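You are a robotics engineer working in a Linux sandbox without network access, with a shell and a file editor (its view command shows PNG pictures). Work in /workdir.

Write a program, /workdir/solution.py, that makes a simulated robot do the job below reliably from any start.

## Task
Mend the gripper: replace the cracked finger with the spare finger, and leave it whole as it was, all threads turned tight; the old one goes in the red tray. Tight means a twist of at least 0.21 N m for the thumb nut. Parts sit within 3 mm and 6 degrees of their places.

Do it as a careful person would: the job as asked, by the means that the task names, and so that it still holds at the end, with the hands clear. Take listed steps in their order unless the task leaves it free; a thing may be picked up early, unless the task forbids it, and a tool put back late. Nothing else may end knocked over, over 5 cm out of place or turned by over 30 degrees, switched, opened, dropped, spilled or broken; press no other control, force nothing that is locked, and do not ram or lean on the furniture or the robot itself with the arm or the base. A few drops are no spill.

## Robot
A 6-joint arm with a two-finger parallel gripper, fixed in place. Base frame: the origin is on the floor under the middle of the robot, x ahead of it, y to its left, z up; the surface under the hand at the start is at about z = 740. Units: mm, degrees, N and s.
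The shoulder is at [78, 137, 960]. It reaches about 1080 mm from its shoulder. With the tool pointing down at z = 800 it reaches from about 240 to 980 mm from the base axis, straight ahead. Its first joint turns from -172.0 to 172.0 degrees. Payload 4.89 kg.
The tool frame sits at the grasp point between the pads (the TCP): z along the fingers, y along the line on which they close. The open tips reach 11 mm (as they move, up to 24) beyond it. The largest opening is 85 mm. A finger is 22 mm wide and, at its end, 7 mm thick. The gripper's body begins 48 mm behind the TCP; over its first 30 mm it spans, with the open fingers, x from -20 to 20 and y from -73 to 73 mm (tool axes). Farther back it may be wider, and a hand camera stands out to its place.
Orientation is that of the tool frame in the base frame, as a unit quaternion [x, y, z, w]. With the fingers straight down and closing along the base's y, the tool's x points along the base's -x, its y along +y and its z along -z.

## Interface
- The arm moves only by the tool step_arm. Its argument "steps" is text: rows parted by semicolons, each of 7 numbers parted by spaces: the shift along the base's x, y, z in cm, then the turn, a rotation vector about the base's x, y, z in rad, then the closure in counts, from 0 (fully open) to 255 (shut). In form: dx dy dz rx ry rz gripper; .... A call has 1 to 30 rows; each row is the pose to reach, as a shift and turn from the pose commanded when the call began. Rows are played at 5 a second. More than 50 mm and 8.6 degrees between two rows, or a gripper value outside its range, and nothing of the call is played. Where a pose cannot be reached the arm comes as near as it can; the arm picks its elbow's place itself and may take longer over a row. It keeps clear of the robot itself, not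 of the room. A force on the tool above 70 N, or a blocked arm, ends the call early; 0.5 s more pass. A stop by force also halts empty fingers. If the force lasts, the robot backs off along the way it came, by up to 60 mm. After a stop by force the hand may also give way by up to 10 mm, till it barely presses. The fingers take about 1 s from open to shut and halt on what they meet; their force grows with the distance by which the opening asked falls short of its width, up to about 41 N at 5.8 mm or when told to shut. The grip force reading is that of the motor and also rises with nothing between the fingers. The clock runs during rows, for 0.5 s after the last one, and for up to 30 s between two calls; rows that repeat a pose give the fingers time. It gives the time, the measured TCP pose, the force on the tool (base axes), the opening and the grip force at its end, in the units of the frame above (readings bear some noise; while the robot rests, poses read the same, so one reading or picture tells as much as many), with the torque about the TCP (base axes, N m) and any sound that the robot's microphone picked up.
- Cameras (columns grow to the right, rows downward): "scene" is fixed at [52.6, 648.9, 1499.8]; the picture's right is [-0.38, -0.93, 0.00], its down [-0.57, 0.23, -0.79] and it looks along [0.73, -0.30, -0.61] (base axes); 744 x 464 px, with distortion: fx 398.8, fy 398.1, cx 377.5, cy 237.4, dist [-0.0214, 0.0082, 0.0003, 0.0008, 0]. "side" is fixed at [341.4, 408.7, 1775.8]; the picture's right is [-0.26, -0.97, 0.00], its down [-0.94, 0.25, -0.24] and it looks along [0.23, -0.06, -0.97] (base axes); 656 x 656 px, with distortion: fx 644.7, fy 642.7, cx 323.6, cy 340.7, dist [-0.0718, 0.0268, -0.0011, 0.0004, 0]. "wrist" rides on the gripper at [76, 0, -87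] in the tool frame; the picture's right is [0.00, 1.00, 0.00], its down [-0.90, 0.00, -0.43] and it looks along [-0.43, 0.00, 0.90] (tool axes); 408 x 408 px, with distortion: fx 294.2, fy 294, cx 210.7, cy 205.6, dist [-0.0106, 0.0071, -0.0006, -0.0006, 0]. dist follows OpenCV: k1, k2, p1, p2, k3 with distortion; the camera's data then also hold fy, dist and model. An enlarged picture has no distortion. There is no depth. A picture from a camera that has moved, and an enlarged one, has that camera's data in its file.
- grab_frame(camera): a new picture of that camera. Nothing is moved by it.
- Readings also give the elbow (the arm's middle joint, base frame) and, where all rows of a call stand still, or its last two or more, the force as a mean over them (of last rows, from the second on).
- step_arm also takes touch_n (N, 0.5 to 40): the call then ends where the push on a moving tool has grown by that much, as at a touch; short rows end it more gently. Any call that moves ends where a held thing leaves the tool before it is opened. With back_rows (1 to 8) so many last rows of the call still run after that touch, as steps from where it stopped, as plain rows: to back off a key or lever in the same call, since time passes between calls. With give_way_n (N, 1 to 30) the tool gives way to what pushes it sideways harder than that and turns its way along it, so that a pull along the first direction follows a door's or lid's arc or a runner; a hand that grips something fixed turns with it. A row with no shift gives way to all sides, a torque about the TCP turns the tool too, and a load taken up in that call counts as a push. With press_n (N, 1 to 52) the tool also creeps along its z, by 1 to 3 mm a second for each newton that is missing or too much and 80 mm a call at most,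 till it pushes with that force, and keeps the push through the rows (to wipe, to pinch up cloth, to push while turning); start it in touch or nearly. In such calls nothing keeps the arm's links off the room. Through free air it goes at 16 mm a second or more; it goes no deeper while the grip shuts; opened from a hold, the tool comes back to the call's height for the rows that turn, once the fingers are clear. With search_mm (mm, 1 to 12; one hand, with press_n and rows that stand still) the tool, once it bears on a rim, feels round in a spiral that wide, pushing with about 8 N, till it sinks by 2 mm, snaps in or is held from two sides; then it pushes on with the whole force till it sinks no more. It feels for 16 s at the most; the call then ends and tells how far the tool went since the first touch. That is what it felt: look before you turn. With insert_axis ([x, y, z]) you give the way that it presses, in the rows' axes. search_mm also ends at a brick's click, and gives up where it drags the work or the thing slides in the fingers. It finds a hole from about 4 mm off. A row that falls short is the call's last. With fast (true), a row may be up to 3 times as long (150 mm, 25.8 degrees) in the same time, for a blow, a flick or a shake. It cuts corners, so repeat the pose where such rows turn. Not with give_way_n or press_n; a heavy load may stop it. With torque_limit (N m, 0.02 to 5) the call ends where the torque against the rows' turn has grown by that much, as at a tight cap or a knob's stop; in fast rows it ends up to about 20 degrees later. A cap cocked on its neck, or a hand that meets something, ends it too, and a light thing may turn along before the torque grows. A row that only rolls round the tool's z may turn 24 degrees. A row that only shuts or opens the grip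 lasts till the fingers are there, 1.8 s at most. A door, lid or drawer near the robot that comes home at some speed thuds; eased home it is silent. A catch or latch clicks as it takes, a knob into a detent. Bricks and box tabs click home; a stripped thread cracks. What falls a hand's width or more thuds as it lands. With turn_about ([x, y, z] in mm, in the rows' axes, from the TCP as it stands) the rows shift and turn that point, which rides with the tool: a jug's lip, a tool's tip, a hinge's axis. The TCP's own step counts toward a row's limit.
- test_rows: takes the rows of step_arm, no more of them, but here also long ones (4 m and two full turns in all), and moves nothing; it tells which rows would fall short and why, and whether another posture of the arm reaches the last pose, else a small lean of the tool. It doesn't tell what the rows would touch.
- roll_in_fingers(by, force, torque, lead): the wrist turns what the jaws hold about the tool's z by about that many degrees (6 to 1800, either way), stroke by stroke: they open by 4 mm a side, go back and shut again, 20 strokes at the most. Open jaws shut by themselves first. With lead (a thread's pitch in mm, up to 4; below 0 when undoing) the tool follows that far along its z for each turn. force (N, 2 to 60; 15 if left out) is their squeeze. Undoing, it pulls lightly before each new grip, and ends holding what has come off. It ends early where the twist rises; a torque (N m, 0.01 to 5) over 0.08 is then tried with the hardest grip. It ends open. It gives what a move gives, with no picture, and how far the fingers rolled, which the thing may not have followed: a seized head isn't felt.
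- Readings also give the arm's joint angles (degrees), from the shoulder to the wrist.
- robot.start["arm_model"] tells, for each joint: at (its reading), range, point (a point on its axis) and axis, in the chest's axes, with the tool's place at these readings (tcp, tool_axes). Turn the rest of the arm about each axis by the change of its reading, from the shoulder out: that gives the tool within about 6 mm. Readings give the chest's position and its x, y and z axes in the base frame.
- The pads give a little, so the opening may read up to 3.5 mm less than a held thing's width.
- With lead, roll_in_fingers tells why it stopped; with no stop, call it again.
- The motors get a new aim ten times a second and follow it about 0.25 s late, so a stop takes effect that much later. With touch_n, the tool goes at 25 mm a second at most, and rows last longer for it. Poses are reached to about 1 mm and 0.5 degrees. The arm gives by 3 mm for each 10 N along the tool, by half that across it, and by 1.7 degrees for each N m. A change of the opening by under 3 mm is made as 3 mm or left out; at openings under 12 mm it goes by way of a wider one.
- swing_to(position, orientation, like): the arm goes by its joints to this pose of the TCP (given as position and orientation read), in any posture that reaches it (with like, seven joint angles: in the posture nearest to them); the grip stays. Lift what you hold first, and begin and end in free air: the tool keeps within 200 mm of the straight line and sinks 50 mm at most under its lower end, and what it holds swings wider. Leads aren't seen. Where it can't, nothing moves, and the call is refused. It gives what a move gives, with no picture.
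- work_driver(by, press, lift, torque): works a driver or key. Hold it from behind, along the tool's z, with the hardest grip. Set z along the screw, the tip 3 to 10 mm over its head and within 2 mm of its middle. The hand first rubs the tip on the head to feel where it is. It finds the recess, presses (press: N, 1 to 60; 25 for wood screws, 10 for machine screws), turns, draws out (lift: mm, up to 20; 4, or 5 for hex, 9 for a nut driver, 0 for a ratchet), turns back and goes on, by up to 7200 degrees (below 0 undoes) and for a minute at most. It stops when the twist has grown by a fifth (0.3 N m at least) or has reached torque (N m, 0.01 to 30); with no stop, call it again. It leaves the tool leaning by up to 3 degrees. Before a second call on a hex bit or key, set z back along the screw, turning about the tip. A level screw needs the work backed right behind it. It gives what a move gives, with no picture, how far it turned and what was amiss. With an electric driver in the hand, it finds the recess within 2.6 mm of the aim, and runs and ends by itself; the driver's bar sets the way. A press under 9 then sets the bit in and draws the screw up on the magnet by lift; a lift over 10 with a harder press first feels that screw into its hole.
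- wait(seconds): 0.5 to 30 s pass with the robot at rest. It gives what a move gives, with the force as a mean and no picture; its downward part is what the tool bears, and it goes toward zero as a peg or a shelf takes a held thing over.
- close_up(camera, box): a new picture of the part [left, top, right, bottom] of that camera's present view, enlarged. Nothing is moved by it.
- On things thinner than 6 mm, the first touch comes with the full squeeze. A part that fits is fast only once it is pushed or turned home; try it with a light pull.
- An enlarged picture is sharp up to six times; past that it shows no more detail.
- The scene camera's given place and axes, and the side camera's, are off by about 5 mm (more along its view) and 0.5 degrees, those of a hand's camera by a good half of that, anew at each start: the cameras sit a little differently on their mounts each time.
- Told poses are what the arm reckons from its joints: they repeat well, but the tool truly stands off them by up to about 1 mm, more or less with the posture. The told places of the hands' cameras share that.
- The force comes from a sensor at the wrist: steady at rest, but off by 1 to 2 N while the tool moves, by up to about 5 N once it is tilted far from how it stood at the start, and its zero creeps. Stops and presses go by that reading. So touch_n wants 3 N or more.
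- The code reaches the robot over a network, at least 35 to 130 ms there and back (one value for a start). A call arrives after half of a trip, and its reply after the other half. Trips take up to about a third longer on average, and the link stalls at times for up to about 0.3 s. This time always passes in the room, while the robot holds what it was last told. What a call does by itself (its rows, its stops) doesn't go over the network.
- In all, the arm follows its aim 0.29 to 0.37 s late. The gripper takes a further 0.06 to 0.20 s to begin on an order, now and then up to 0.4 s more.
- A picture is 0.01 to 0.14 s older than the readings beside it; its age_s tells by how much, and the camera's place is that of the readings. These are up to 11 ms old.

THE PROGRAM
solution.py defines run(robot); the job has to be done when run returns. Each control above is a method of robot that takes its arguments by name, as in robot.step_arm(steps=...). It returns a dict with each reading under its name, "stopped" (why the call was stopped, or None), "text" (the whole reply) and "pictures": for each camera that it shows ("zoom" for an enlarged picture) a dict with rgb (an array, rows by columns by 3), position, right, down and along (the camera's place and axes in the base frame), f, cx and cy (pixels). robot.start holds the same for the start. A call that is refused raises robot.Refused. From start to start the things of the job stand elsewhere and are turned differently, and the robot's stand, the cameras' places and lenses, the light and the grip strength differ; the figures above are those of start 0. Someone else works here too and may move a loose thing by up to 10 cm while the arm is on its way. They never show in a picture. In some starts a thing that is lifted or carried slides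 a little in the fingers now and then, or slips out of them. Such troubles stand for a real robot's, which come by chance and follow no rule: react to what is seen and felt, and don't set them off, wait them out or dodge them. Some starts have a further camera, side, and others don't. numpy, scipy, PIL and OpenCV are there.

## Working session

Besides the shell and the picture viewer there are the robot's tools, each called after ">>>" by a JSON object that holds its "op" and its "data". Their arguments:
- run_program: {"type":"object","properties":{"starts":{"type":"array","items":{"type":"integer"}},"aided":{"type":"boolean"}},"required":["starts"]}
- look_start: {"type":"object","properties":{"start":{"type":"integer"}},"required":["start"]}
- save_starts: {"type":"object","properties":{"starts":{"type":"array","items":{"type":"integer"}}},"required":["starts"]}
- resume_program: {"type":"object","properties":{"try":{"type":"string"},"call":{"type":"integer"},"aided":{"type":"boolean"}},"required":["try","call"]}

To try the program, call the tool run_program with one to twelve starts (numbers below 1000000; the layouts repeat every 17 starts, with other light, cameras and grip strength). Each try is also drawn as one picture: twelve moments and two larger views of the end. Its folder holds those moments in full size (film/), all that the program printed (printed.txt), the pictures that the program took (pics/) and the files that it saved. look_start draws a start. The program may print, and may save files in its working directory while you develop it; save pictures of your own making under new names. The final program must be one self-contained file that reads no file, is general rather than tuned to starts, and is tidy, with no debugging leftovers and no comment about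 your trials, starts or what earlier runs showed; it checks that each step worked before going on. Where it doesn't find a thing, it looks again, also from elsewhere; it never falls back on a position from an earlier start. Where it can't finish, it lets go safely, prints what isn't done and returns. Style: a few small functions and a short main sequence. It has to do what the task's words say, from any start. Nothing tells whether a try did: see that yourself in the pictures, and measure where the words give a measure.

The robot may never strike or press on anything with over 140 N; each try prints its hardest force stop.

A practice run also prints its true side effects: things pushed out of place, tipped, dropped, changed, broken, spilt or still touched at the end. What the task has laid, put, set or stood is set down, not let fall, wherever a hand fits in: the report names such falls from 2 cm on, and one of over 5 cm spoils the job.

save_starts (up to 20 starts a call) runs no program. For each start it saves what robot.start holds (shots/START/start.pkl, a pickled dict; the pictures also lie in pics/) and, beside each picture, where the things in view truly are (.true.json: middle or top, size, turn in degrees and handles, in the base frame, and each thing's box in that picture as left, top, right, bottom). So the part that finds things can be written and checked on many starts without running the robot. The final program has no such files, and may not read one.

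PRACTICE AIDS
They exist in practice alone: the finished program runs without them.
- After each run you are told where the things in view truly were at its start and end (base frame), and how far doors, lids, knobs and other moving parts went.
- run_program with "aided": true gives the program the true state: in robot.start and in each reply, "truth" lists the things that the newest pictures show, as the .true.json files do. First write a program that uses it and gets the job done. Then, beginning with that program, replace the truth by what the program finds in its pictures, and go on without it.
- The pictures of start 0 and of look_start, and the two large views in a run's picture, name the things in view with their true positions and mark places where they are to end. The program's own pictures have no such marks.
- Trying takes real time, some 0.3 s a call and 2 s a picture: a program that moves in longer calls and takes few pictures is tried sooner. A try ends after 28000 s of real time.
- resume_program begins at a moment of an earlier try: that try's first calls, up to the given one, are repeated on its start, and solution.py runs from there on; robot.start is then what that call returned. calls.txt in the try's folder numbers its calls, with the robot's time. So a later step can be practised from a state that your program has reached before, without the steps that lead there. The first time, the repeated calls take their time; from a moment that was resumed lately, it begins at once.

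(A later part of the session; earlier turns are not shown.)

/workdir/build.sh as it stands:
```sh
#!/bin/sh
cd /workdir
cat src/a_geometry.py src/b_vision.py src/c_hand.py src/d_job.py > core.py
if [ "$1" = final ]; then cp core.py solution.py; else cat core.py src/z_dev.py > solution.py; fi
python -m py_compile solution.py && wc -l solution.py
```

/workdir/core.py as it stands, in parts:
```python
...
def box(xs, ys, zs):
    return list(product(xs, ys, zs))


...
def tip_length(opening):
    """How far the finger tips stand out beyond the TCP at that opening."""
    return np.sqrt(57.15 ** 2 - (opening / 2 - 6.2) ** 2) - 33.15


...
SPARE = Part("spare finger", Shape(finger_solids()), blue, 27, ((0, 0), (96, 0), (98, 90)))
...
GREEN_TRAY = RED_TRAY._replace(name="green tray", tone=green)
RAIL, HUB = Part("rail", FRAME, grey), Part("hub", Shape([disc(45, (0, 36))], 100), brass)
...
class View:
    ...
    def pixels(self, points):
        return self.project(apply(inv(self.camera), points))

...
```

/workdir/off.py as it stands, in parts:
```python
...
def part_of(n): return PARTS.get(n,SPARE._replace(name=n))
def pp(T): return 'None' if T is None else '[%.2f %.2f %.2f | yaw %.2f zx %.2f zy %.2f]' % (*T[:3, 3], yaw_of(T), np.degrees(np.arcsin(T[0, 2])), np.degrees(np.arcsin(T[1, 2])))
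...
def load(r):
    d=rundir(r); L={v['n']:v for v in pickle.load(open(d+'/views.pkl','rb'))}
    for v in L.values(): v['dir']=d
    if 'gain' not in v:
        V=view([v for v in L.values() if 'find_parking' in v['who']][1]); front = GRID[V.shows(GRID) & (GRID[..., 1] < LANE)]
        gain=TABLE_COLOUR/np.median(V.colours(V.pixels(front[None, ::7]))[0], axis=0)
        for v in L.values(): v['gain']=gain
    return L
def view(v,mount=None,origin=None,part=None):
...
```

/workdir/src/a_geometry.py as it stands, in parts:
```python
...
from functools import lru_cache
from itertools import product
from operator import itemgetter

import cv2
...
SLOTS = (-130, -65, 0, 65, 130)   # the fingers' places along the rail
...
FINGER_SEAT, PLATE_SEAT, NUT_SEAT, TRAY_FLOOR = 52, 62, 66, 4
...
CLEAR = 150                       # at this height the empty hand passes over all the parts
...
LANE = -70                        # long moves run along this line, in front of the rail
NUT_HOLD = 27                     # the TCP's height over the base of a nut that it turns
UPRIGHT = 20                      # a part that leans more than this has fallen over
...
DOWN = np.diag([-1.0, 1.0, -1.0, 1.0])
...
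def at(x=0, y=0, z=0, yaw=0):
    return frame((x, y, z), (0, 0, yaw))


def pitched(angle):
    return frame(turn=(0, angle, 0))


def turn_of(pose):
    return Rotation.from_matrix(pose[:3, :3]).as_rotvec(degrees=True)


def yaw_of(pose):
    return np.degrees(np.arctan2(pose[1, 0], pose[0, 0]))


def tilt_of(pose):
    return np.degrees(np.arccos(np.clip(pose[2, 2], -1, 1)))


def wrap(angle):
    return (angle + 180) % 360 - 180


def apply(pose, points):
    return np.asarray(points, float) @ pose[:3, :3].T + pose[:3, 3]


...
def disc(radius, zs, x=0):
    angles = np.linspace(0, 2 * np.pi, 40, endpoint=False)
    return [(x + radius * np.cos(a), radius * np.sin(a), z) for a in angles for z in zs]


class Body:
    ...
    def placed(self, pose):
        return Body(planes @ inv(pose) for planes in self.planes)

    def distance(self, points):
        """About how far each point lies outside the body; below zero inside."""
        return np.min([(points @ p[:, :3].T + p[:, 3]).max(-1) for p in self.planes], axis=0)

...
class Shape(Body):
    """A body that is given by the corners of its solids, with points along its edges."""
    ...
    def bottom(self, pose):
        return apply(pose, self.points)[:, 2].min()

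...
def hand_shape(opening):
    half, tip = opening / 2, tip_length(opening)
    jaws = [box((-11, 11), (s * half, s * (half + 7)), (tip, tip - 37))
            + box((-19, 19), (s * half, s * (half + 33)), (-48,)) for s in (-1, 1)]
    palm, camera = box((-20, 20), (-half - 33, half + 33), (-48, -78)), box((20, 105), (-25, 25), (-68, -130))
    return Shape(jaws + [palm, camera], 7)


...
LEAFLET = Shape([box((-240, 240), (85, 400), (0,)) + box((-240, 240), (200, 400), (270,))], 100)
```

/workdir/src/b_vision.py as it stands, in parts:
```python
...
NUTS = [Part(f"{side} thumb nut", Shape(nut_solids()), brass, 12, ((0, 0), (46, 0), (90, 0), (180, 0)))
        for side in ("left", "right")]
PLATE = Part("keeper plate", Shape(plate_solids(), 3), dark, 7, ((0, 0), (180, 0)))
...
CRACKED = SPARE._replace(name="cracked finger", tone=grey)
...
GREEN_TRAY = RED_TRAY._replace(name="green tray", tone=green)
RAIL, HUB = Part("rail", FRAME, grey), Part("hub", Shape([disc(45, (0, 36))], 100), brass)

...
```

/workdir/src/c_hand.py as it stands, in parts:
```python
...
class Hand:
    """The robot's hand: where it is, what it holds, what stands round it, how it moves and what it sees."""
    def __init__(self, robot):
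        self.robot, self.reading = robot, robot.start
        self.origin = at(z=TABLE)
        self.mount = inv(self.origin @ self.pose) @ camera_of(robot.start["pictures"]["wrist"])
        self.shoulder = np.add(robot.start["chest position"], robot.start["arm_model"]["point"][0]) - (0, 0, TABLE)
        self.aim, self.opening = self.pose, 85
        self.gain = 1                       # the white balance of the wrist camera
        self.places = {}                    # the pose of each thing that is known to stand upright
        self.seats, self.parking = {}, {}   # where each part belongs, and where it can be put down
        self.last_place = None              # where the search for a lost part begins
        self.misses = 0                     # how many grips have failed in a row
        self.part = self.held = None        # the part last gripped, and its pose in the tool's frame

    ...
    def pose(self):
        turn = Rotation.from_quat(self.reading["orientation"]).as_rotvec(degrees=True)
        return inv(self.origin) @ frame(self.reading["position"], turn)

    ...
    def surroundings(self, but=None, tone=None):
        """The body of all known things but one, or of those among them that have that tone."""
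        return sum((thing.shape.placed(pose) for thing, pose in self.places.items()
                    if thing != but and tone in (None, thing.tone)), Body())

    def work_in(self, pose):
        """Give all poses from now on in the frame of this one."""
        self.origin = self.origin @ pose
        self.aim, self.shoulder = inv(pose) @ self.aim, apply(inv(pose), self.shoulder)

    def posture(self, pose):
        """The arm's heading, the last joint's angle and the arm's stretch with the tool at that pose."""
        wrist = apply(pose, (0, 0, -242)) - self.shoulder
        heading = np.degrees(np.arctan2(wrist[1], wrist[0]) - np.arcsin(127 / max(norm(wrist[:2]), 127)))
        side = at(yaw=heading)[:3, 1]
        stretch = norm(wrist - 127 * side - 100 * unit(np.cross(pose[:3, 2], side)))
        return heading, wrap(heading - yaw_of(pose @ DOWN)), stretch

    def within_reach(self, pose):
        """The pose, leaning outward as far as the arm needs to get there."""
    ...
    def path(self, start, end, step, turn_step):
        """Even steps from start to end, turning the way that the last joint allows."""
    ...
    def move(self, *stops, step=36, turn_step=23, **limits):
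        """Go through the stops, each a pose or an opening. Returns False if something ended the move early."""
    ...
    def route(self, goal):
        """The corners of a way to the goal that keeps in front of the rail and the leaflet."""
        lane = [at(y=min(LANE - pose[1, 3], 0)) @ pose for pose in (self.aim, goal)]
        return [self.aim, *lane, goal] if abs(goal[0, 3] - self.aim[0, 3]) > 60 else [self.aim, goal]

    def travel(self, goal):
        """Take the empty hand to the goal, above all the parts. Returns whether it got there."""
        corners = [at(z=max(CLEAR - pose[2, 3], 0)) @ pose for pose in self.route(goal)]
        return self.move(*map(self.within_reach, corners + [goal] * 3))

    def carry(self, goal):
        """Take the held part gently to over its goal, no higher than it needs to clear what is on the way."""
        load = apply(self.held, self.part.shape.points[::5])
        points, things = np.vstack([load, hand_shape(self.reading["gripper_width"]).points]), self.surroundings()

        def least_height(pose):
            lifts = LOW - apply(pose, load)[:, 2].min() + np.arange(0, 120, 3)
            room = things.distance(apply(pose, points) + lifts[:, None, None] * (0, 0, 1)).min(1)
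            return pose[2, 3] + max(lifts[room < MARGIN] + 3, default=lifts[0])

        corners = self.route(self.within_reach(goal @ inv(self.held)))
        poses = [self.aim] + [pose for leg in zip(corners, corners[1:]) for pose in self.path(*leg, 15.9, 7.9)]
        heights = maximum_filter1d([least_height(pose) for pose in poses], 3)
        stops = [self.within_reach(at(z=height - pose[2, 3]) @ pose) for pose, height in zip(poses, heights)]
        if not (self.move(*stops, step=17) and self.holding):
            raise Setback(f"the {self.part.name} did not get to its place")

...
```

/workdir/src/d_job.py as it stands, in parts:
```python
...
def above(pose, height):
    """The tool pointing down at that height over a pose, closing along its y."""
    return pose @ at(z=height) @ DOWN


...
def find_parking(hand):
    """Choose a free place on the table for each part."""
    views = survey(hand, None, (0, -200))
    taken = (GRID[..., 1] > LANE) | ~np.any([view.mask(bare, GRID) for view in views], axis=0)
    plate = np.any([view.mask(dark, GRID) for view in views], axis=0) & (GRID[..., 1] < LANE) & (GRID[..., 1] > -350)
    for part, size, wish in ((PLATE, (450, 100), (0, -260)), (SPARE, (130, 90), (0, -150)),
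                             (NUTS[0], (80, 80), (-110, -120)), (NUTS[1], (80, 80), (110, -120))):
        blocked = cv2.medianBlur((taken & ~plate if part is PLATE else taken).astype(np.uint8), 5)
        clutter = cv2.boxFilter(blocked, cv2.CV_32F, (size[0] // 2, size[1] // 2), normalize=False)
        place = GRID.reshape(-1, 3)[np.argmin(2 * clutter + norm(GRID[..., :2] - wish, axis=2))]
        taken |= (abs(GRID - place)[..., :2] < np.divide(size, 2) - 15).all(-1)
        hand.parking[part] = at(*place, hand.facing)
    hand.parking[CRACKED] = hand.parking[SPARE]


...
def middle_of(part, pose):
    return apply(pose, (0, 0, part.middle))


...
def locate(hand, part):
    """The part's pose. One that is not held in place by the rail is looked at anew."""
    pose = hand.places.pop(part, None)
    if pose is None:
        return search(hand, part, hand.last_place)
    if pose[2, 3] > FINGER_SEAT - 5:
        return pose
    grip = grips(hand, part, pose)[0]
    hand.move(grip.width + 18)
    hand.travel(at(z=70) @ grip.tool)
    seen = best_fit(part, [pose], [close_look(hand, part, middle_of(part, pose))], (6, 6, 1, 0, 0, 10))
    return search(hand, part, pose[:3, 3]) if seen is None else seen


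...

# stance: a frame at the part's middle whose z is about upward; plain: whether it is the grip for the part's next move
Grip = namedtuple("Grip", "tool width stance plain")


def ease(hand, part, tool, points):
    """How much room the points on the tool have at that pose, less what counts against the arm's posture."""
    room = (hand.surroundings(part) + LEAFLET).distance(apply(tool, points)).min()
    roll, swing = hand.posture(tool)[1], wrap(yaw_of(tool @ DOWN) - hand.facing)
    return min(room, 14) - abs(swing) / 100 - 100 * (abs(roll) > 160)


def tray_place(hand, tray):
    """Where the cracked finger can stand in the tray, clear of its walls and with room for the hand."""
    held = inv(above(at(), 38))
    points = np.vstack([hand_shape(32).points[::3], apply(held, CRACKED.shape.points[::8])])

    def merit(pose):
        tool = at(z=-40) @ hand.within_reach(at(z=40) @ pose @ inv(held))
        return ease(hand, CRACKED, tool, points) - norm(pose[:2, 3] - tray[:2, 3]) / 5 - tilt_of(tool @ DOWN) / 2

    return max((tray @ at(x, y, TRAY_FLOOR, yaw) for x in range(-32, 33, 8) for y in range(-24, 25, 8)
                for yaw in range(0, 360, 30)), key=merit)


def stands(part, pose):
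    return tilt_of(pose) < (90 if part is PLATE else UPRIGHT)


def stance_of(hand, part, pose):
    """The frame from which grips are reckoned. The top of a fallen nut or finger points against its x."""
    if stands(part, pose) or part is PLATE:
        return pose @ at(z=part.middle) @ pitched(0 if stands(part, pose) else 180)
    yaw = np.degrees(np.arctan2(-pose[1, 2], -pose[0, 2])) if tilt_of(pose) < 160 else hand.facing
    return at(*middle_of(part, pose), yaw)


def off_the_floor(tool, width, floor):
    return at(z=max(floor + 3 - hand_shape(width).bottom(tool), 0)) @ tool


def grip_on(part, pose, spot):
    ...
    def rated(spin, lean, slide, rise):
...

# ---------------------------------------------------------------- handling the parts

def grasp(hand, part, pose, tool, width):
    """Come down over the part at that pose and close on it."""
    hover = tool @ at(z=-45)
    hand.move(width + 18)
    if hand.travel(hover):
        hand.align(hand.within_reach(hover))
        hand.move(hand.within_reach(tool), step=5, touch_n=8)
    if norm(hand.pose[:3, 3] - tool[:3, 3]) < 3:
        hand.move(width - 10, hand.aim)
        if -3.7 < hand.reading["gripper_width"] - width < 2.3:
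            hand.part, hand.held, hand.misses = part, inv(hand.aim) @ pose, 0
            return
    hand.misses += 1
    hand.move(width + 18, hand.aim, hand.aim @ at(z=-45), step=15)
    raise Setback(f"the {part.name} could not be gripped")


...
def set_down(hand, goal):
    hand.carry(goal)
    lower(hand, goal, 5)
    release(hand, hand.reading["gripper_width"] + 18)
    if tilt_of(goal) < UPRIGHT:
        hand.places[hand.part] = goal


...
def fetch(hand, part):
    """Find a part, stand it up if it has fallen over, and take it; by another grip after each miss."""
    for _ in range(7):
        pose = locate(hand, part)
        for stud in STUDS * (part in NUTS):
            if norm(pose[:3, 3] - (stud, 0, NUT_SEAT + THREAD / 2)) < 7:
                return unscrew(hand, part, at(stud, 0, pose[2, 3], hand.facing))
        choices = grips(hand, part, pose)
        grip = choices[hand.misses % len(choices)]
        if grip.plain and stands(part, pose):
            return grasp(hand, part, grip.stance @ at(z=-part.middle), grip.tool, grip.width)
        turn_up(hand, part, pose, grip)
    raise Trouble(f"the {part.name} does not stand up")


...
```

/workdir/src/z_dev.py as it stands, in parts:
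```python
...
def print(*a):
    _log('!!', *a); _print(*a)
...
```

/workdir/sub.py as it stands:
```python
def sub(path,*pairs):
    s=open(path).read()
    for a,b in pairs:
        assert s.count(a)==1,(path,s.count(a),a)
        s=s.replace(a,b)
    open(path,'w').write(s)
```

```bash
cd /workdir && cat > ed1.py <<'E'
from sub import sub
sub('src/b_vision.py',('Shape([disc(45, (0, 36))], 100)','Shape([disc(50, (0, 36))], 100)'))
sub('src/c_hand.py',
('''        self.misses = 0                     # how many grips have failed in a row
''','''        self.missed = []                    # the tool's poses in the grips that have just failed
'''),
('''        corners = [at(z=max(CLEAR - pose[2, 3], 0)) @ pose for pose in self.route(goal)]
        return self.move(*map(self.within_reach, corners + [goal] * 3))
''','''        corners = [self.aim, *(at(z=max(CLEAR - pose[2, 3], 0)) @ pose for pose in self.route(goal)), goal, goal, goal]
        return self.move(*(self.within_reach(pose) for leg in pairwise(corners) for pose in self.path(*leg, 35, 22)))
'''),
('''[pose for leg in zip(corners, corners[1:]) for pose in self.path(*leg, 15.9, 7.9)]''','''[pose for leg in pairwise(corners) for pose in self.path(*leg, 15.9, 7.9)]'''))
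sub('src/a_geometry.py',('from itertools import product\nfrom operator import itemgetter\n','from itertools import pairwise, product\n'))
s=open('src/d_job.py').read()
a=s.index('# stance: a frame at'); b=s.index('# ---------------------------------------------------------------- handling the parts')
s=s[:a]+'''# stance: a frame at the part's middle whose z is about upward; plain: whether it is the grip for the part's next move
Grip = namedtuple("Grip", "tool width stance plain")


def room_for(hand, part, points):
    return (hand.surroundings(part) + LEAFLET).distance(points).min()


def strain(hand, tool):
    """How much the wrist's roll counts against that pose of the tool."""
    return abs(wrap(yaw_of(tool @ DOWN) - hand.facing)) / 100 + 100 * (abs(hand.posture(tool)[1]) > 160)


def tray_place(hand, tray):
    """Where the cracked finger can stand in the tray, clear of its walls and with room for the hand."""
    held = inv(above(at(), 38))
    points = np.vstack([hand_shape(32).points[::3], apply(held, CRACKED.shape.points[::8])])

    def merit(pose):
        tool = at(z=-40) @ hand.within_reach(at(z=40) @ pose @ inv(held))
        return (min(room_for(hand, CRACKED, apply(tool, points)), 14) - strain(hand, tool)
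                - norm(pose[:2, 3] - tray[:2, 3]) / 5 - tilt_of(tool @ DOWN) / 2)

    return max((tray @ at(x, y, TRAY_FLOOR, yaw) for x in range(-32, 33, 8) for y in range(-24, 25, 8)
                for yaw in range(0, 360, 30)), key=merit)


def stands(part, pose):
    return tilt_of(pose) < (90 if part is PLATE else UPRIGHT)


def stance_of(hand, part, pose):
    """The frame from which grips are reckoned. The top of a fallen nut or finger points against its x."""
    if stands(part, pose) or part is PLATE:
        return pose @ at(z=part.middle) @ pitched(0 if stands(part, pose) else 180)
    yaw = np.degrees(np.arctan2(-pose[1, 2], -pose[0, 2])) if tilt_of(pose) < 160 else hand.facing
    return at(*middle_of(part, pose), yaw)


def off_the_floor(tool, width, floor):
    return at(z=max(floor + 3 - hand_shape(width).bottom(tool), 0)) @ tool


def grip_on(part, pose, spot, span=40, rise=0):
    """The tool's pose to grip what lies within that span of the spot, along its y, and the width between the pads."""
    tool = above(spot, 11)
    points = apply(inv(tool) @ pose, part.shape.points)
    points = points[(abs(points[:, :2]) < (11, span)).all(1) & (points[:, 2] < 23)]
    width = round(np.ptp(points[:, 1]))
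    return at(z=rise) @ off_the_floor(tool, width, part.shape.bottom(pose)), width


def grips(hand, part, pose):
    """The ways to grip the part, each with what counts against it."""
    stance, level = stance_of(hand, part, pose), stands(part, pose) or part is PLATE
    spins = range(0, 360, 30 if part in NUTS and not 30 < tilt_of(pose) < 150 else 90)
    slides, sides = (0, -6, 6), [(0, 40)]
    if part is PLATE:       # it can also be taken by a flange alone, or by the bar beside a window
        flange, span = (22.4, 1.5) if stands(part, pose) else (16.2, 7.7)
        spins, slides, sides = (0, 180), SLOTS, sides + [(flange, span), (-flange, span)]
    for spin, lean, slide, (side, span), rise in product(spins, (0, -30, 30, -50, 50), slides, sides, (0, 4, 8)):
        turned = stance @ at(yaw=spin)
        spot = turned @ at(slide, side) @ pitched(lean)
        tool, width = grip_on(part, pose, spot, span, rise)
        x, _, z = apply(inv(tool), spot[:3, 3])
        if abs(x) < 9 and z < 22 and width < 50:        # taken lengthwise, a finger would catch on a pad
            plain = not (slide or side or rise) and ((spin, lean) == (0, -30) if not level
                                                     else not lean and (part in NUTS or spin % 180 == 0))
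            misses = sum(norm(tool - missed) < 12 and norm(turn_of(inv(tool) @ missed)) < 25 for missed in hand.missed)
            cost = abs(lean) / 10 + abs(slide) / max(slides) * 4 + abs(side) / 4 + rise / 2 + 20 * misses - 10 * plain
            yield cost + strain(hand, tool), Grip(tool, width, turned if level else stance, plain)


def choose_grip(hand, part, pose):
    """The simplest grip that leaves the hand room to come down and close, or else the one that leaves it most."""
    def room(grip):
        wide = np.vstack([apply(grip.tool @ at(z=-back), hand_shape(grip.width + 18).points) for back in (0, 22, 45)])
        shut = apply(grip.tool, hand_shape(grip.width + 2).points)
        return min(room_for(hand, part, np.vstack([wide, shut])), part.shape.placed(pose).distance(wide).min() + 2)

    choices = [grip for _, grip in sorted(grips(hand, part, pose), key=lambda rated: rated[0])]
    return next((grip for grip in choices if room(grip) > 3.5), None) or max(choices, key=room)


'''+s[b:]
open('src/d_job.py','w').write(s)
sub('src/d_job.py',
('grip = grips(hand, part, pose)[0]','grip = choose_grip(hand, part, pose)'),
('''        choices = grips(hand, part, pose)
        grip = choices[hand.misses % len(choices)]
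''','''        grip = choose_grip(hand, part, pose)
'''),
('hand.part, hand.held, hand.misses = part, inv(hand.aim) @ pose, 0','hand.part, hand.held, hand.missed = part, inv(hand.aim) @ pose, []'),
('    hand.misses += 1\n','    hand.missed.append(tool)\n'))
E
python ed1.py && ./build.sh && cat > g3.py <<'E'
from off import *
import types
def hand_at(r,n=10**9):
    L=load(r); v=[L[k] for k in L if k<=n][-1]
    C=pickle.load(open(v['dir']+'/calls.pkl','rb'))
    h=Hand(types.SimpleNamespace(start=C[0])); h.work_in(inv(h.origin)@v['origin'])
    h.places={part_of(k):q for k,q in v['places'].items()}
    return h,v
def show(h,part,pose):
    t=time.time(); g=choose_grip(h,part,pose)
    wide=np.vstack([apply(g.tool@at(z=-b),hand_shape(g.width+18).points) for b in (0,22,45)])
    return '%s plain %s w%d room %.1f self %.1f rel %s %.1fs'%(part.name[:7],g.plain,g.width,room_for(h,part,wide),part.shape.placed(pose).distance(wide).min(),pp(inv(g.stance)@g.tool@DOWN),time.time()-t)
if __name__=='__main__':
  for r,n in (('022:12',179),('022:6',185),('022:5',295),('022:13',202),('022:11',428),('022:3',287),('022:4',173)):
    h,v=hand_at(r,n); f=v['fits'][-1]; part=part_of(f['part']); h.places.pop(part,None)
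    print(r,pp(f['pose']))
    for k in range(3):
        print('   ',show(h,part,f['pose'])); h.missed.append(choose_grip(h,part,f['pose']).tool)
E
python g3.py
```

```text
1199 solution.py
022:12 [182.34 -98.80 18.48 | yaw -112.64 zx 77.11 zy -12.88]
    right t plain False w18 room 0.3 self 5.9 rel [0.00 14.43 16.01 | yaw 90.00 zx 0.00 zy 50.00] 2.2s
    right t plain False w18 room 0.3 self 5.9 rel [0.00 14.43 16.01 | yaw 90.00 zx 0.00 zy 50.00] 2.1s
    right t plain False w18 room 0.3 self 5.9 rel [0.00 14.43 16.01 | yaw 90.00 zx 0.00 zy 50.00] 1.5s
022:6 [178.29 -65.38 21.54 | yaw -53.65 zx 0.06 zy 0.42]
    right t plain False w30 room 2.6 self 9.2 rel [3.00 5.20 20.21 | yaw 60.00 zx 0.00 zy 0.00] 0.8s
    right t plain False w30 room 2.6 self 9.2 rel [3.00 5.20 20.21 | yaw -120.00 zx 0.00 zy 0.00] 0.6s
    right t plain False w30 room 2.6 self 9.2 rel [3.00 5.20 20.21 | yaw 60.00 zx 0.00 zy 0.00] 0.5s
022:5 [46.29 -139.38 13.62 | yaw 154.21 zx 25.50 zy 63.15]
    cracked plain False w42 room -1.8 self 8.9 rel [11.50 -0.00 21.01 | yaw 0.00 zx 30.00 zy -0.00] 0.6s
    cracked plain False w42 room -1.8 self 8.9 rel [11.50 -0.00 21.01 | yaw 180.00 zx 30.00 zy -0.00] 0.5s
    cracked plain False w42 room -1.8 self 8.9 rel [11.50 -0.00 21.01 | yaw 0.00 zx 30.00 zy -0.00] 0.6s
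022:13 [0.74 -80.93 28.19 | yaw -3.77 zx -0.80 zy -12.31]
    keeper  plain False w48 room 2.7 self 6.7 rel [138.43 -2.46 18.32 | yaw -0.00 zx 50.00 zy 0.00] 1.5s
    keeper  plain False w48 room 2.7 self 6.7 rel [138.43 -2.46 18.32 | yaw -0.00 zx 50.00 zy 0.00] 1.6s
    keeper  plain False w48 room 2.7 self 6.7 rel [138.43 -2.46 18.32 | yaw -0.00 zx 50.00 zy 0.00] 1.6s
022:11 [1.47 -76.99 11.69 | yaw 178.71 zx 2.86 zy -3.75]
    keeper  plain False w48 room 3.6 self 8.7 rel [-129.61 -0.49 18.61 | yaw -0.00 zx 0.00 zy 0.00] 0.5s
    keeper  plain False w48 room 3.6 self 8.7 rel [129.61 0.49 18.61 | yaw -0.00 zx 0.00 zy -0.00] 0.5s
    keeper  plain False w48 room 3.6 self 8.7 rel [-129.61 -0.49 18.61 | yaw -0.00 zx 0.00 zy 0.00] 1.9s
022:3 [4.43 -89.93 12.58 | yaw 173.80 zx -3.67 zy -1.50]
    keeper  plain False w48 room 7.7 self 9.1 rel [-65.00 0.00 11.00 | yaw -0.00 zx -0.00 zy -0.00] 0.1s
    keeper  plain False w48 room 7.7 self 9.1 rel [65.00 0.00 11.00 | yaw -0.00 zx 0.00 zy 0.00] 0.2s
    keeper  plain False w48 room 4.2 self 9.1 rel [-70.50 0.00 9.53 | yaw -0.00 zx -30.00 zy -0.00] 0.2s
022:4 [109.58 -35.59 18.37 | yaw 2.02 zx -0.05 zy -0.05]
    right t plain False w30 room -4.5 self 9.2 rel [0.00 0.00 20.26 | yaw -90.00 zx 0.00 zy 0.00] 0.6s
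    right t plain False w30 room -4.5 self 9.2 rel [0.00 0.00 20.26 | yaw -90.00 zx 0.00 zy 0.00] 0.5s
    right t plain False w30 room -4.5 self 9.2 rel [0.00 0.00 20.26 | yaw -90.00 zx 0.00 zy 0.00] 0.5s
```

```bash
cd /workdir && cat > e15.py <<'E'
from off import *
L=load('023:12'); ims=[]
byw={}
for n,v in L.items():
    if v['pic'].get('dist') is not None and 'find_rail' not in v['who']: byw.setdefault(round(v['width']/10),n)
print(byw)
def jaws(opening,k):
    half, tip = opening / 2, tip_length(opening)
    S=[]
    for s in (-1,1):
        S+=[box((-11, 11), (s * half, s * (half + 7)), (tip, tip - 37)), box((-11, 11), (s * half, s * (half + 7)), (tip-k,)) + box((-19, 19), (s * half, s * (half + 33)), (-48,))]
    return Shape(S,1)
for n in list(byw.values())[:3]:
    v=L[n]; V=view(v); im=cv2.resize((np.clip((V.rgb/255.)**0.5,0,1)*255).astype(np.uint8)[:,:,::-1],(816,816))
    for k,c in ((20,(0,0,255)),):
        J=jaws(v['width'],k); P=V.pixels(apply(V.tool,J.points))*2
        for p in P: cv2.circle(im,(int(p[0]),int(p[1])),1,c,-1)
    ims.append(im[400:])
cv2.imwrite('v/a.png',np.vstack(ims))
E
python e15.py
```

```text
{9: 5, 8: 122, 7: 169, 5: 176}
```

View /workdir/v/a.png

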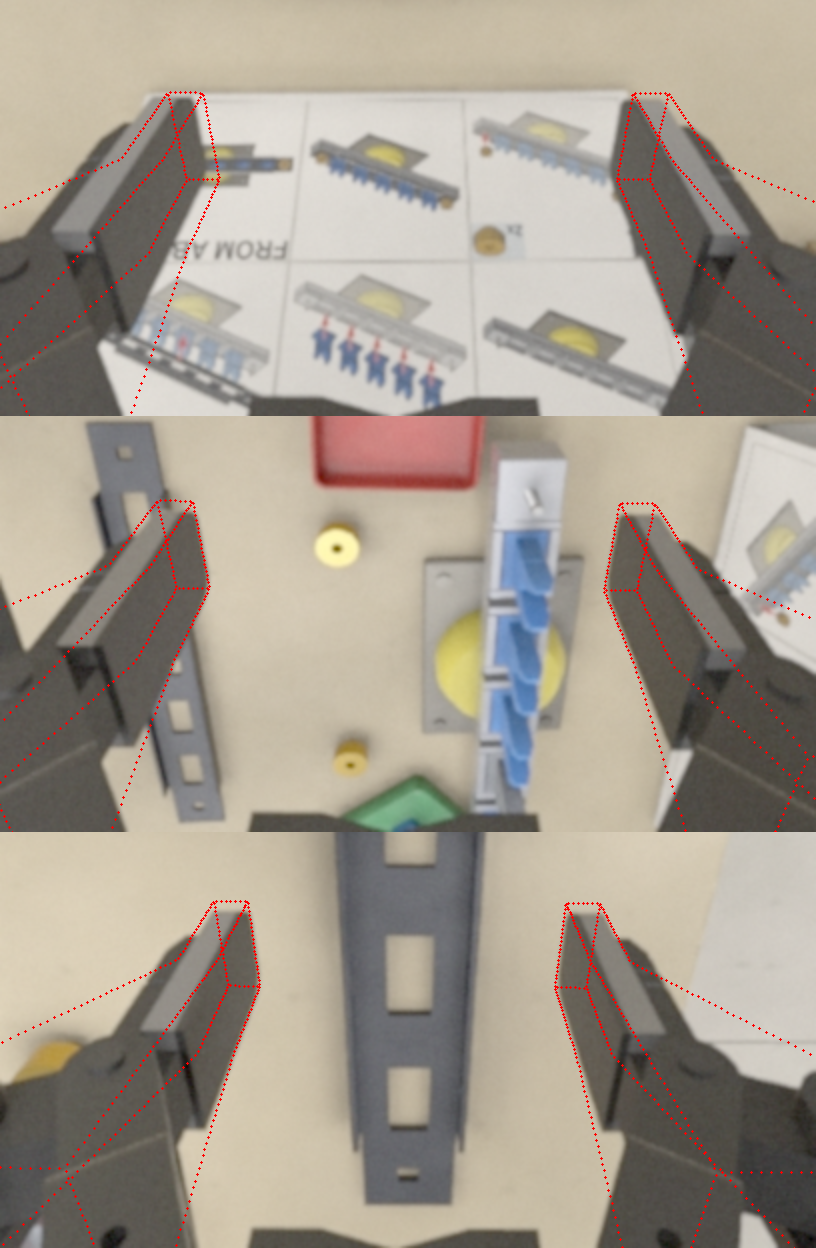

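```bash
cd /workdir && cat > ed2.py <<'E'
from sub import sub
sub('src/a_geometry.py',
('''    jaws = [box((-11, 11), (s * half, s * (half + 7)), (tip, tip - 37))
            + box((-19, 19), (s * half, s * (half + 33)), (-48,)) for s in (-1, 1)]
    palm, camera = box((-20, 20), (-half - 33, half + 33), (-48, -78)), box((20, 105), (-25, 25), (-68, -130))
    return Shape(jaws + [palm, camera], 7)
''','''    pads = [box((-11, 11), (s * half, s * (half + 7)), (tip, tip - 10)) for s in (-1, 1)]
    links = [pad[1::2] + box((-19, 19), (s * half, s * (half + 33)), (-48,)) for s, pad in zip((-1, 1), pads)]
    palm, camera = box((-20, 20), (-half - 33, half + 33), (-48, -78)), box((20, 105), (-25, 25), (-68, -130))
    return Shape([*pads, *links, palm, camera], 5)
'''),
('''NUT_HOLD = 27 ''','''GAPE = 13                         # the jaws open this much wider than the part
NUT_HOLD = 27 '''))
s=open('src/d_job.py').read()
s=s.replace('width + 18','width + GAPE').replace('"gripper_width"] + 18','"gripper_width"] + GAPE + 3')
open('src/d_job.py','w').write(s)
sub('src/d_job.py',
('''def strain(hand, tool):
    """How much the wrist's roll counts against that pose of the tool."""
    return abs(wrap(yaw_of(tool @ DOWN) - hand.facing)) / 100 + 100 * (abs(hand.posture(tool)[1]) > 160)
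''','''def strain(hand, tool):
    """How much the wrist's roll counts against that pose of the tool."""
    return abs(wrap(yaw_of(tool @ DOWN) - hand.facing)) / 100 if abs(hand.posture(tool)[1]) < 160 else np.inf
'''),
('''        if abs(x) < 9 and z < 22 and width < 50:        # taken lengthwise, a finger would catch on a pad
''','''        missed = any(norm(tool - other) < 12 and norm(turn_of(inv(tool) @ other)) < 25 for other in hand.missed)
        if abs(x) < 9 and z < 22 and not missed and width < 50:     # taken lengthwise, a finger would catch on a pad
'''),
('''            misses = sum(norm(tool - missed) < 12 and norm(turn_of(inv(tool) @ missed)) < 25 for missed in hand.missed)
''',''),
(' + 20 * misses - 10 * plain',' - 10 * plain'),
('key=lambda rated: rated[0])]','key=lambda rated: rated[0]) if cost < np.inf]'),
('[grip for _, grip in sorted(grips','[grip for cost, grip in sorted(grips'))
E
python ed2.py && sed -i 's/g.width+18/g.width+GAPE/' g3.py && ./build.sh && python g3.py
```

```text
1200 solution.py
022:12 [182.34 -98.80 18.48 | yaw -112.64 zx 77.11 zy -12.88]
    right t plain False w18 room 1.7 self 3.4 rel [0.00 -0.50 18.42 | yaw -90.00 zx 0.00 zy 30.00] 2.8s
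    right t plain False w18 room 1.3 self 3.4 rel [0.00 2.43 16.01 | yaw 90.00 zx 0.00 zy 50.00] 2.5s
    right t plain False w18 room -0.7 self 3.4 rel [0.00 -6.00 12.13 | yaw -90.00 zx 0.00 zy 0.00] 2.3s
022:6 [178.29 -65.38 21.54 | yaw -53.65 zx 0.06 zy 0.42]
    right t plain False w30 room 2.8 self 6.8 rel [3.00 5.20 20.21 | yaw 60.00 zx 0.00 zy 0.00] 0.8s
    right t plain False w30 room 2.8 self 6.8 rel [3.00 5.20 20.21 | yaw -120.00 zx 0.00 zy 0.00] 0.6s
    right t plain False w30 room -0.5 self 6.9 rel [0.00 6.00 20.21 | yaw -90.00 zx 0.00 zy 0.00] 0.6s
022:5 [46.29 -139.38 13.62 | yaw 154.21 zx 25.50 zy 63.15]
    cracked plain False w34 room -4.5 self 3.3 rel [-0.00 0.00 19.38 | yaw -0.00 zx 0.00 zy 0.00] 0.8s
    cracked plain False w34 room -4.5 self 3.3 rel [-0.00 0.00 19.38 | yaw 180.00 zx 0.00 zy 0.00] 0.6s
    cracked plain False w42 room -2.9 self 6.4 rel [11.50 -0.00 21.01 | yaw 0.00 zx 30.00 zy -0.00] 0.5s
022:13 [0.74 -80.93 28.19 | yaw -3.77 zx -0.80 zy -12.31]
    keeper  plain False w15 room 12.4 self 1.5 rel [-0.00 16.92 14.29 | yaw -0.00 zx 0.00 zy -0.00] 0.2s
    keeper  plain False w15 room 12.4 self 1.5 rel [0.00 -16.92 14.29 | yaw -0.00 zx -0.00 zy 0.00] 0.3s
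    keeper  plain False w15 room 17.6 self 1.5 rel [-65.00 16.92 14.28 | yaw -0.00 zx 0.00 zy -0.00] 0.3s
022:11 [1.47 -76.99 11.69 | yaw 178.71 zx 2.86 zy -3.75]
    keeper  plain False w48 room 4.5 self 6.4 rel [-129.81 -0.24 14.67 | yaw -0.00 zx 0.00 zy 0.00] 0.2s
    keeper  plain False w48 room 4.1 self 6.4 rel [65.21 -0.26 14.99 | yaw -0.00 zx 0.00 zy 0.00] 0.2s
    keeper  plain False w48 room 4.1 self 6.4 rel [-65.21 0.26 14.99 | yaw -0.00 zx 0.00 zy -0.00] 0.4s
022:3 [4.43 -89.93 12.58 | yaw 173.80 zx -3.67 zy -1.50]
    keeper  plain False w48 room 6.4 self 6.6 rel [-65.00 0.00 11.00 | yaw -0.00 zx -0.00 zy -0.00] 0.1s
    keeper  plain False w48 room 6.4 self 6.6 rel [65.00 0.00 11.00 | yaw -0.00 zx 0.00 zy 0.00] 0.2s
    keeper  plain False w48 room 3.6 self 6.6 rel [-70.50 0.00 9.53 | yaw -0.00 zx -30.00 zy -0.00] 0.3s
022:4 [109.58 -35.59 18.37 | yaw 2.02 zx -0.05 zy -0.05]
    right t plain False w30 room -4.7 self 6.9 rel [0.00 0.00 20.26 | yaw -90.00 zx 0.00 zy 0.00] 0.6s
    right t plain False w29 room -11.7 self 6.3 rel [3.00 5.20 20.34 | yaw 60.00 zx 0.00 zy 0.00] 0.6s
    right t plain False w29 room -11.7 self 6.3 rel [3.00 5.20 20.34 | yaw -120.00 zx 0.00 zy 0.00] 0.5s
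```

```bash
cd /workdir && cat > g4.py <<'E'
from g3 import *
for r,n in (('022:5',295),('022:4',173)):
    h,v=hand_at(r,n); f=v['fits'][-1]; part=part_of(f['part']); h.places.pop(part,None); pose=f['pose']
    print({p.name:q[:3,3].round() for p,q in h.places.items() if 'finger at' not in p.name})
    out=[]
    for c,g in sorted(grips(h,part,pose),key=lambda x:x[0]):
        if c==np.inf: continue
        wide=np.vstack([apply(g.tool@at(z=-b),hand_shape(g.width+GAPE).points) for b in (0,22,45)]+[apply(g.tool,hand_shape(g.width+2).points)])
        d={p.name:p.shape.placed(q).distance(wide) for p,q in h.places.items()}
        k=min(d,key=lambda k:d[k].min()); out.append((round(d[k].min(),1),k,wide[d[k].argmin()].round(),round(c,1),g.width,pp(g.tool@DOWN)))
    print(len(out))
    for o in out[:3]+sorted(out,key=lambda o:-o[0])[:4]: print(*o)
E
python g4.py
```

```text
{'rail': array([0., 0., 0.]), 'hub': array([0., 0., 0.]), 'green tray': array([285., -75.,   0.]), 'spare finger': array([287., -74.,   4.]), 'left thumb nut': array([-110., -120.,    0.]), 'right thumb nut': array([  92., -120.,    0.]), 'keeper plate': array([   0., -260.,    0.]), 'red tray': array([-233.,   27.,    0.])}
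42
-11.9 rail [82. -8. 48.] -6.4 34 [60.30 -110.34 27.73 | yaw -115.76 zx 12.55 zy 26.76]
-5.5 right thumb nut [  84. -116.   11.] 0.6 34 [57.91 -115.29 25.31 | yaw -115.76 zx 0.00 zy 0.00]
-5.5 right thumb nut [  84. -116.   11.] 1.2 34 [57.91 -115.29 25.31 | yaw 64.24 zx 0.00 zy 0.00]
-4.5 right thumb nut [  84. -116.   10.] 2.6 34 [57.91 -115.29 29.31 | yaw -115.76 zx 0.00 zy 0.00]
-4.5 right thumb nut [  84. -116.   10.] 3.2 34 [57.91 -115.29 29.31 | yaw 64.24 zx 0.00 zy 0.00]
-4.5 right thumb nut [  93. -113.   10.] 6.6 34 [60.52 -109.89 29.31 | yaw -115.76 zx 0.00 zy 0.00]
-4.5 right thumb nut [  93. -113.   10.] 7.2 34 [60.52 -109.89 29.31 | yaw 64.24 zx 0.00 zy 0.00]
{'keeper plate': array([ 0.,  0., 62.]), 'cracked finger': array([65.,  0., 52.]), 'rail': array([0., 0., 0.]), 'hub': array([0., 0., 0.]), 'red tray': array([-192., -115.,    0.]), 'green tray': array([279., 110.,   0.]), 'spare finger': array([278., 110.,   5.]), 'left thumb nut': array([ -88., -184.,    0.])}
30
-12.2 rail [94.  2. 49.] 0.0 30 [109.57 -35.60 26.63 | yaw 180.00 zx 0.00 zy 0.00]
-12.2 rail [104.   5.  49.] 0.3 30 [109.57 -35.60 26.63 | yaw -150.00 zx 0.00 zy 0.00]
-12.2 rail [115.   5.  49.] 0.3 30 [109.57 -35.60 26.63 | yaw 150.00 zx 0.00 zy 0.00]
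-4.7 rail [ 85. -25.   5.] 0.9 30 [109.57 -35.60 26.63 | yaw 90.00 zx 0.00 zy 0.00]
-4.7 rail [ 85. -31.   5.] 4.9 30 [109.57 -41.60 26.63 | yaw 90.00 zx 0.00 zy 0.00]
-8.4 rail [ 88. -14.  52.] 4.9 30 [109.57 -29.60 26.63 | yaw 90.00 zx 0.00 zy 0.00]
-12.2 rail [94.  2. 49.] 0.0 30 [109.57 -35.60 26.63 | yaw 180.00 zx 0.00 zy 0.00]
```

```bash
cd /workdir && cat > ed3.py <<'E'
from sub import sub
sub('src/d_job.py',('(-110, -120)), (NUTS[1], (80, 80), (110, -120))','(-110, -165)), (NUTS[1], (80, 80), (110, -165))'))
E
python ed3.py && ./build.sh && cat > g5.py <<'E'
from g3 import *
seen=set()
for d in sorted(glob.glob('runs/0[12]*_start*/views.pkl'),reverse=True):
    r,s=int(d[5:8]),int(d.split('start')[1].split('/')[0])
    if s%17 in seen or r<17 or r in (20,21): continue
    L=load('%d:%d'%(r,s)); ns=[n for n,v in L.items() if 'spare finger' in v.get('places',{})]
    if not ns: continue
    seen.add(s%17); h,v=hand_at('%d:%d'%(r,s),ns[0]); out=[]
    h.places.update({RAIL:at(),HUB:at()})
    for part in (PLATE,CRACKED,SPARE):
        for n in NUTS: h.places.pop(n,None)
        pose=h.places.pop(part); o=show(h,part,pose).split(); out.append(' '.join(o[:1]+o[-17:-9] if 0 else [o[0]]+o[o.index('plain')+1:o.index('rel')]))
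    print(r,s,out,GREEN_TRAY in h.places)
E
python g5.py
```

```text
1200 solution.py
23 8 ['keeper True w48 room 136.5 self 6.6', 'cracked True w14 room 5.5 self 4.8', 'spare True w14 room 18.9 self 4.8'] True
23 6 ['keeper True w48 room 87.2 self 6.6', 'cracked True w14 room 5.5 self 4.8', 'spare True w14 room 25.0 self 4.8'] True
23 5 ['keeper True w48 room 130.3 self 6.6', 'cracked True w14 room 5.5 self 4.8', 'spare True w14 room 25.0 self 4.8'] True
23 16 ['keeper True w48 room 8.5 self 6.6', 'cracked True w14 room 5.5 self 4.8', 'spare True w14 room 24.8 self 4.8'] True
23 15 ['keeper True w48 room 8.5 self 6.6', 'cracked True w14 room 5.5 self 4.8', 'spare True w14 room 24.8 self 4.8'] True
23 13 ['keeper True w48 room 75.4 self 6.6', 'cracked True w14 room 5.5 self 4.8', 'spare True w14 room 25.4 self 4.8'] True
23 12 ['keeper True w48 room 133.2 self 6.6', 'cracked True w14 room 5.5 self 4.8', 'spare True w14 room 13.5 self 4.8'] True
22 4 ['keeper True w48 room 8.5 self 6.6', 'cracked True w14 room 5.5 self 4.8', 'spare True w14 room 11.6 self 4.8'] True
22 3 ['keeper True w48 room 8.5 self 6.6', 'cracked True w14 room 5.5 self 4.8', 'spare True w14 room 9.1 self 4.8'] True
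22 11 ['keeper True w48 room 8.5 self 6.6', 'cracked True w14 room 5.5 self 4.8', 'spare True w14 room 24.8 self 4.8'] True
17 14 ['keeper True w48 room 8.5 self 6.6', 'cracked True w14 room 5.5 self 4.8', 'spare True w14 room 30.9 self 4.8'] False
17 1 ['keeper True w48 room 8.5 self 6.6', 'cracked True w14 room 5.5 self 4.8', 'spare True w14 room 44.8 self 4.8'] False
17 0 ['keeper True w48 room 8.5 self 6.6', 'cracked True w14 room 5.5 self 4.8', 'spare True w14 room 64.1 self 4.8'] False
```

```bash
cd /workdir && ./build.sh && python smoke.py 2>&1 | tail -2 | cut -c1-100 && cat x_drop.py >> solution.py
```

```text
1200 solution.py
>> search ['spare finger', ''] real 4;>> take_off ['left thumb nut'] real 6;>> take_off ['right thum
calls 191 sim 0.0 real 35
```

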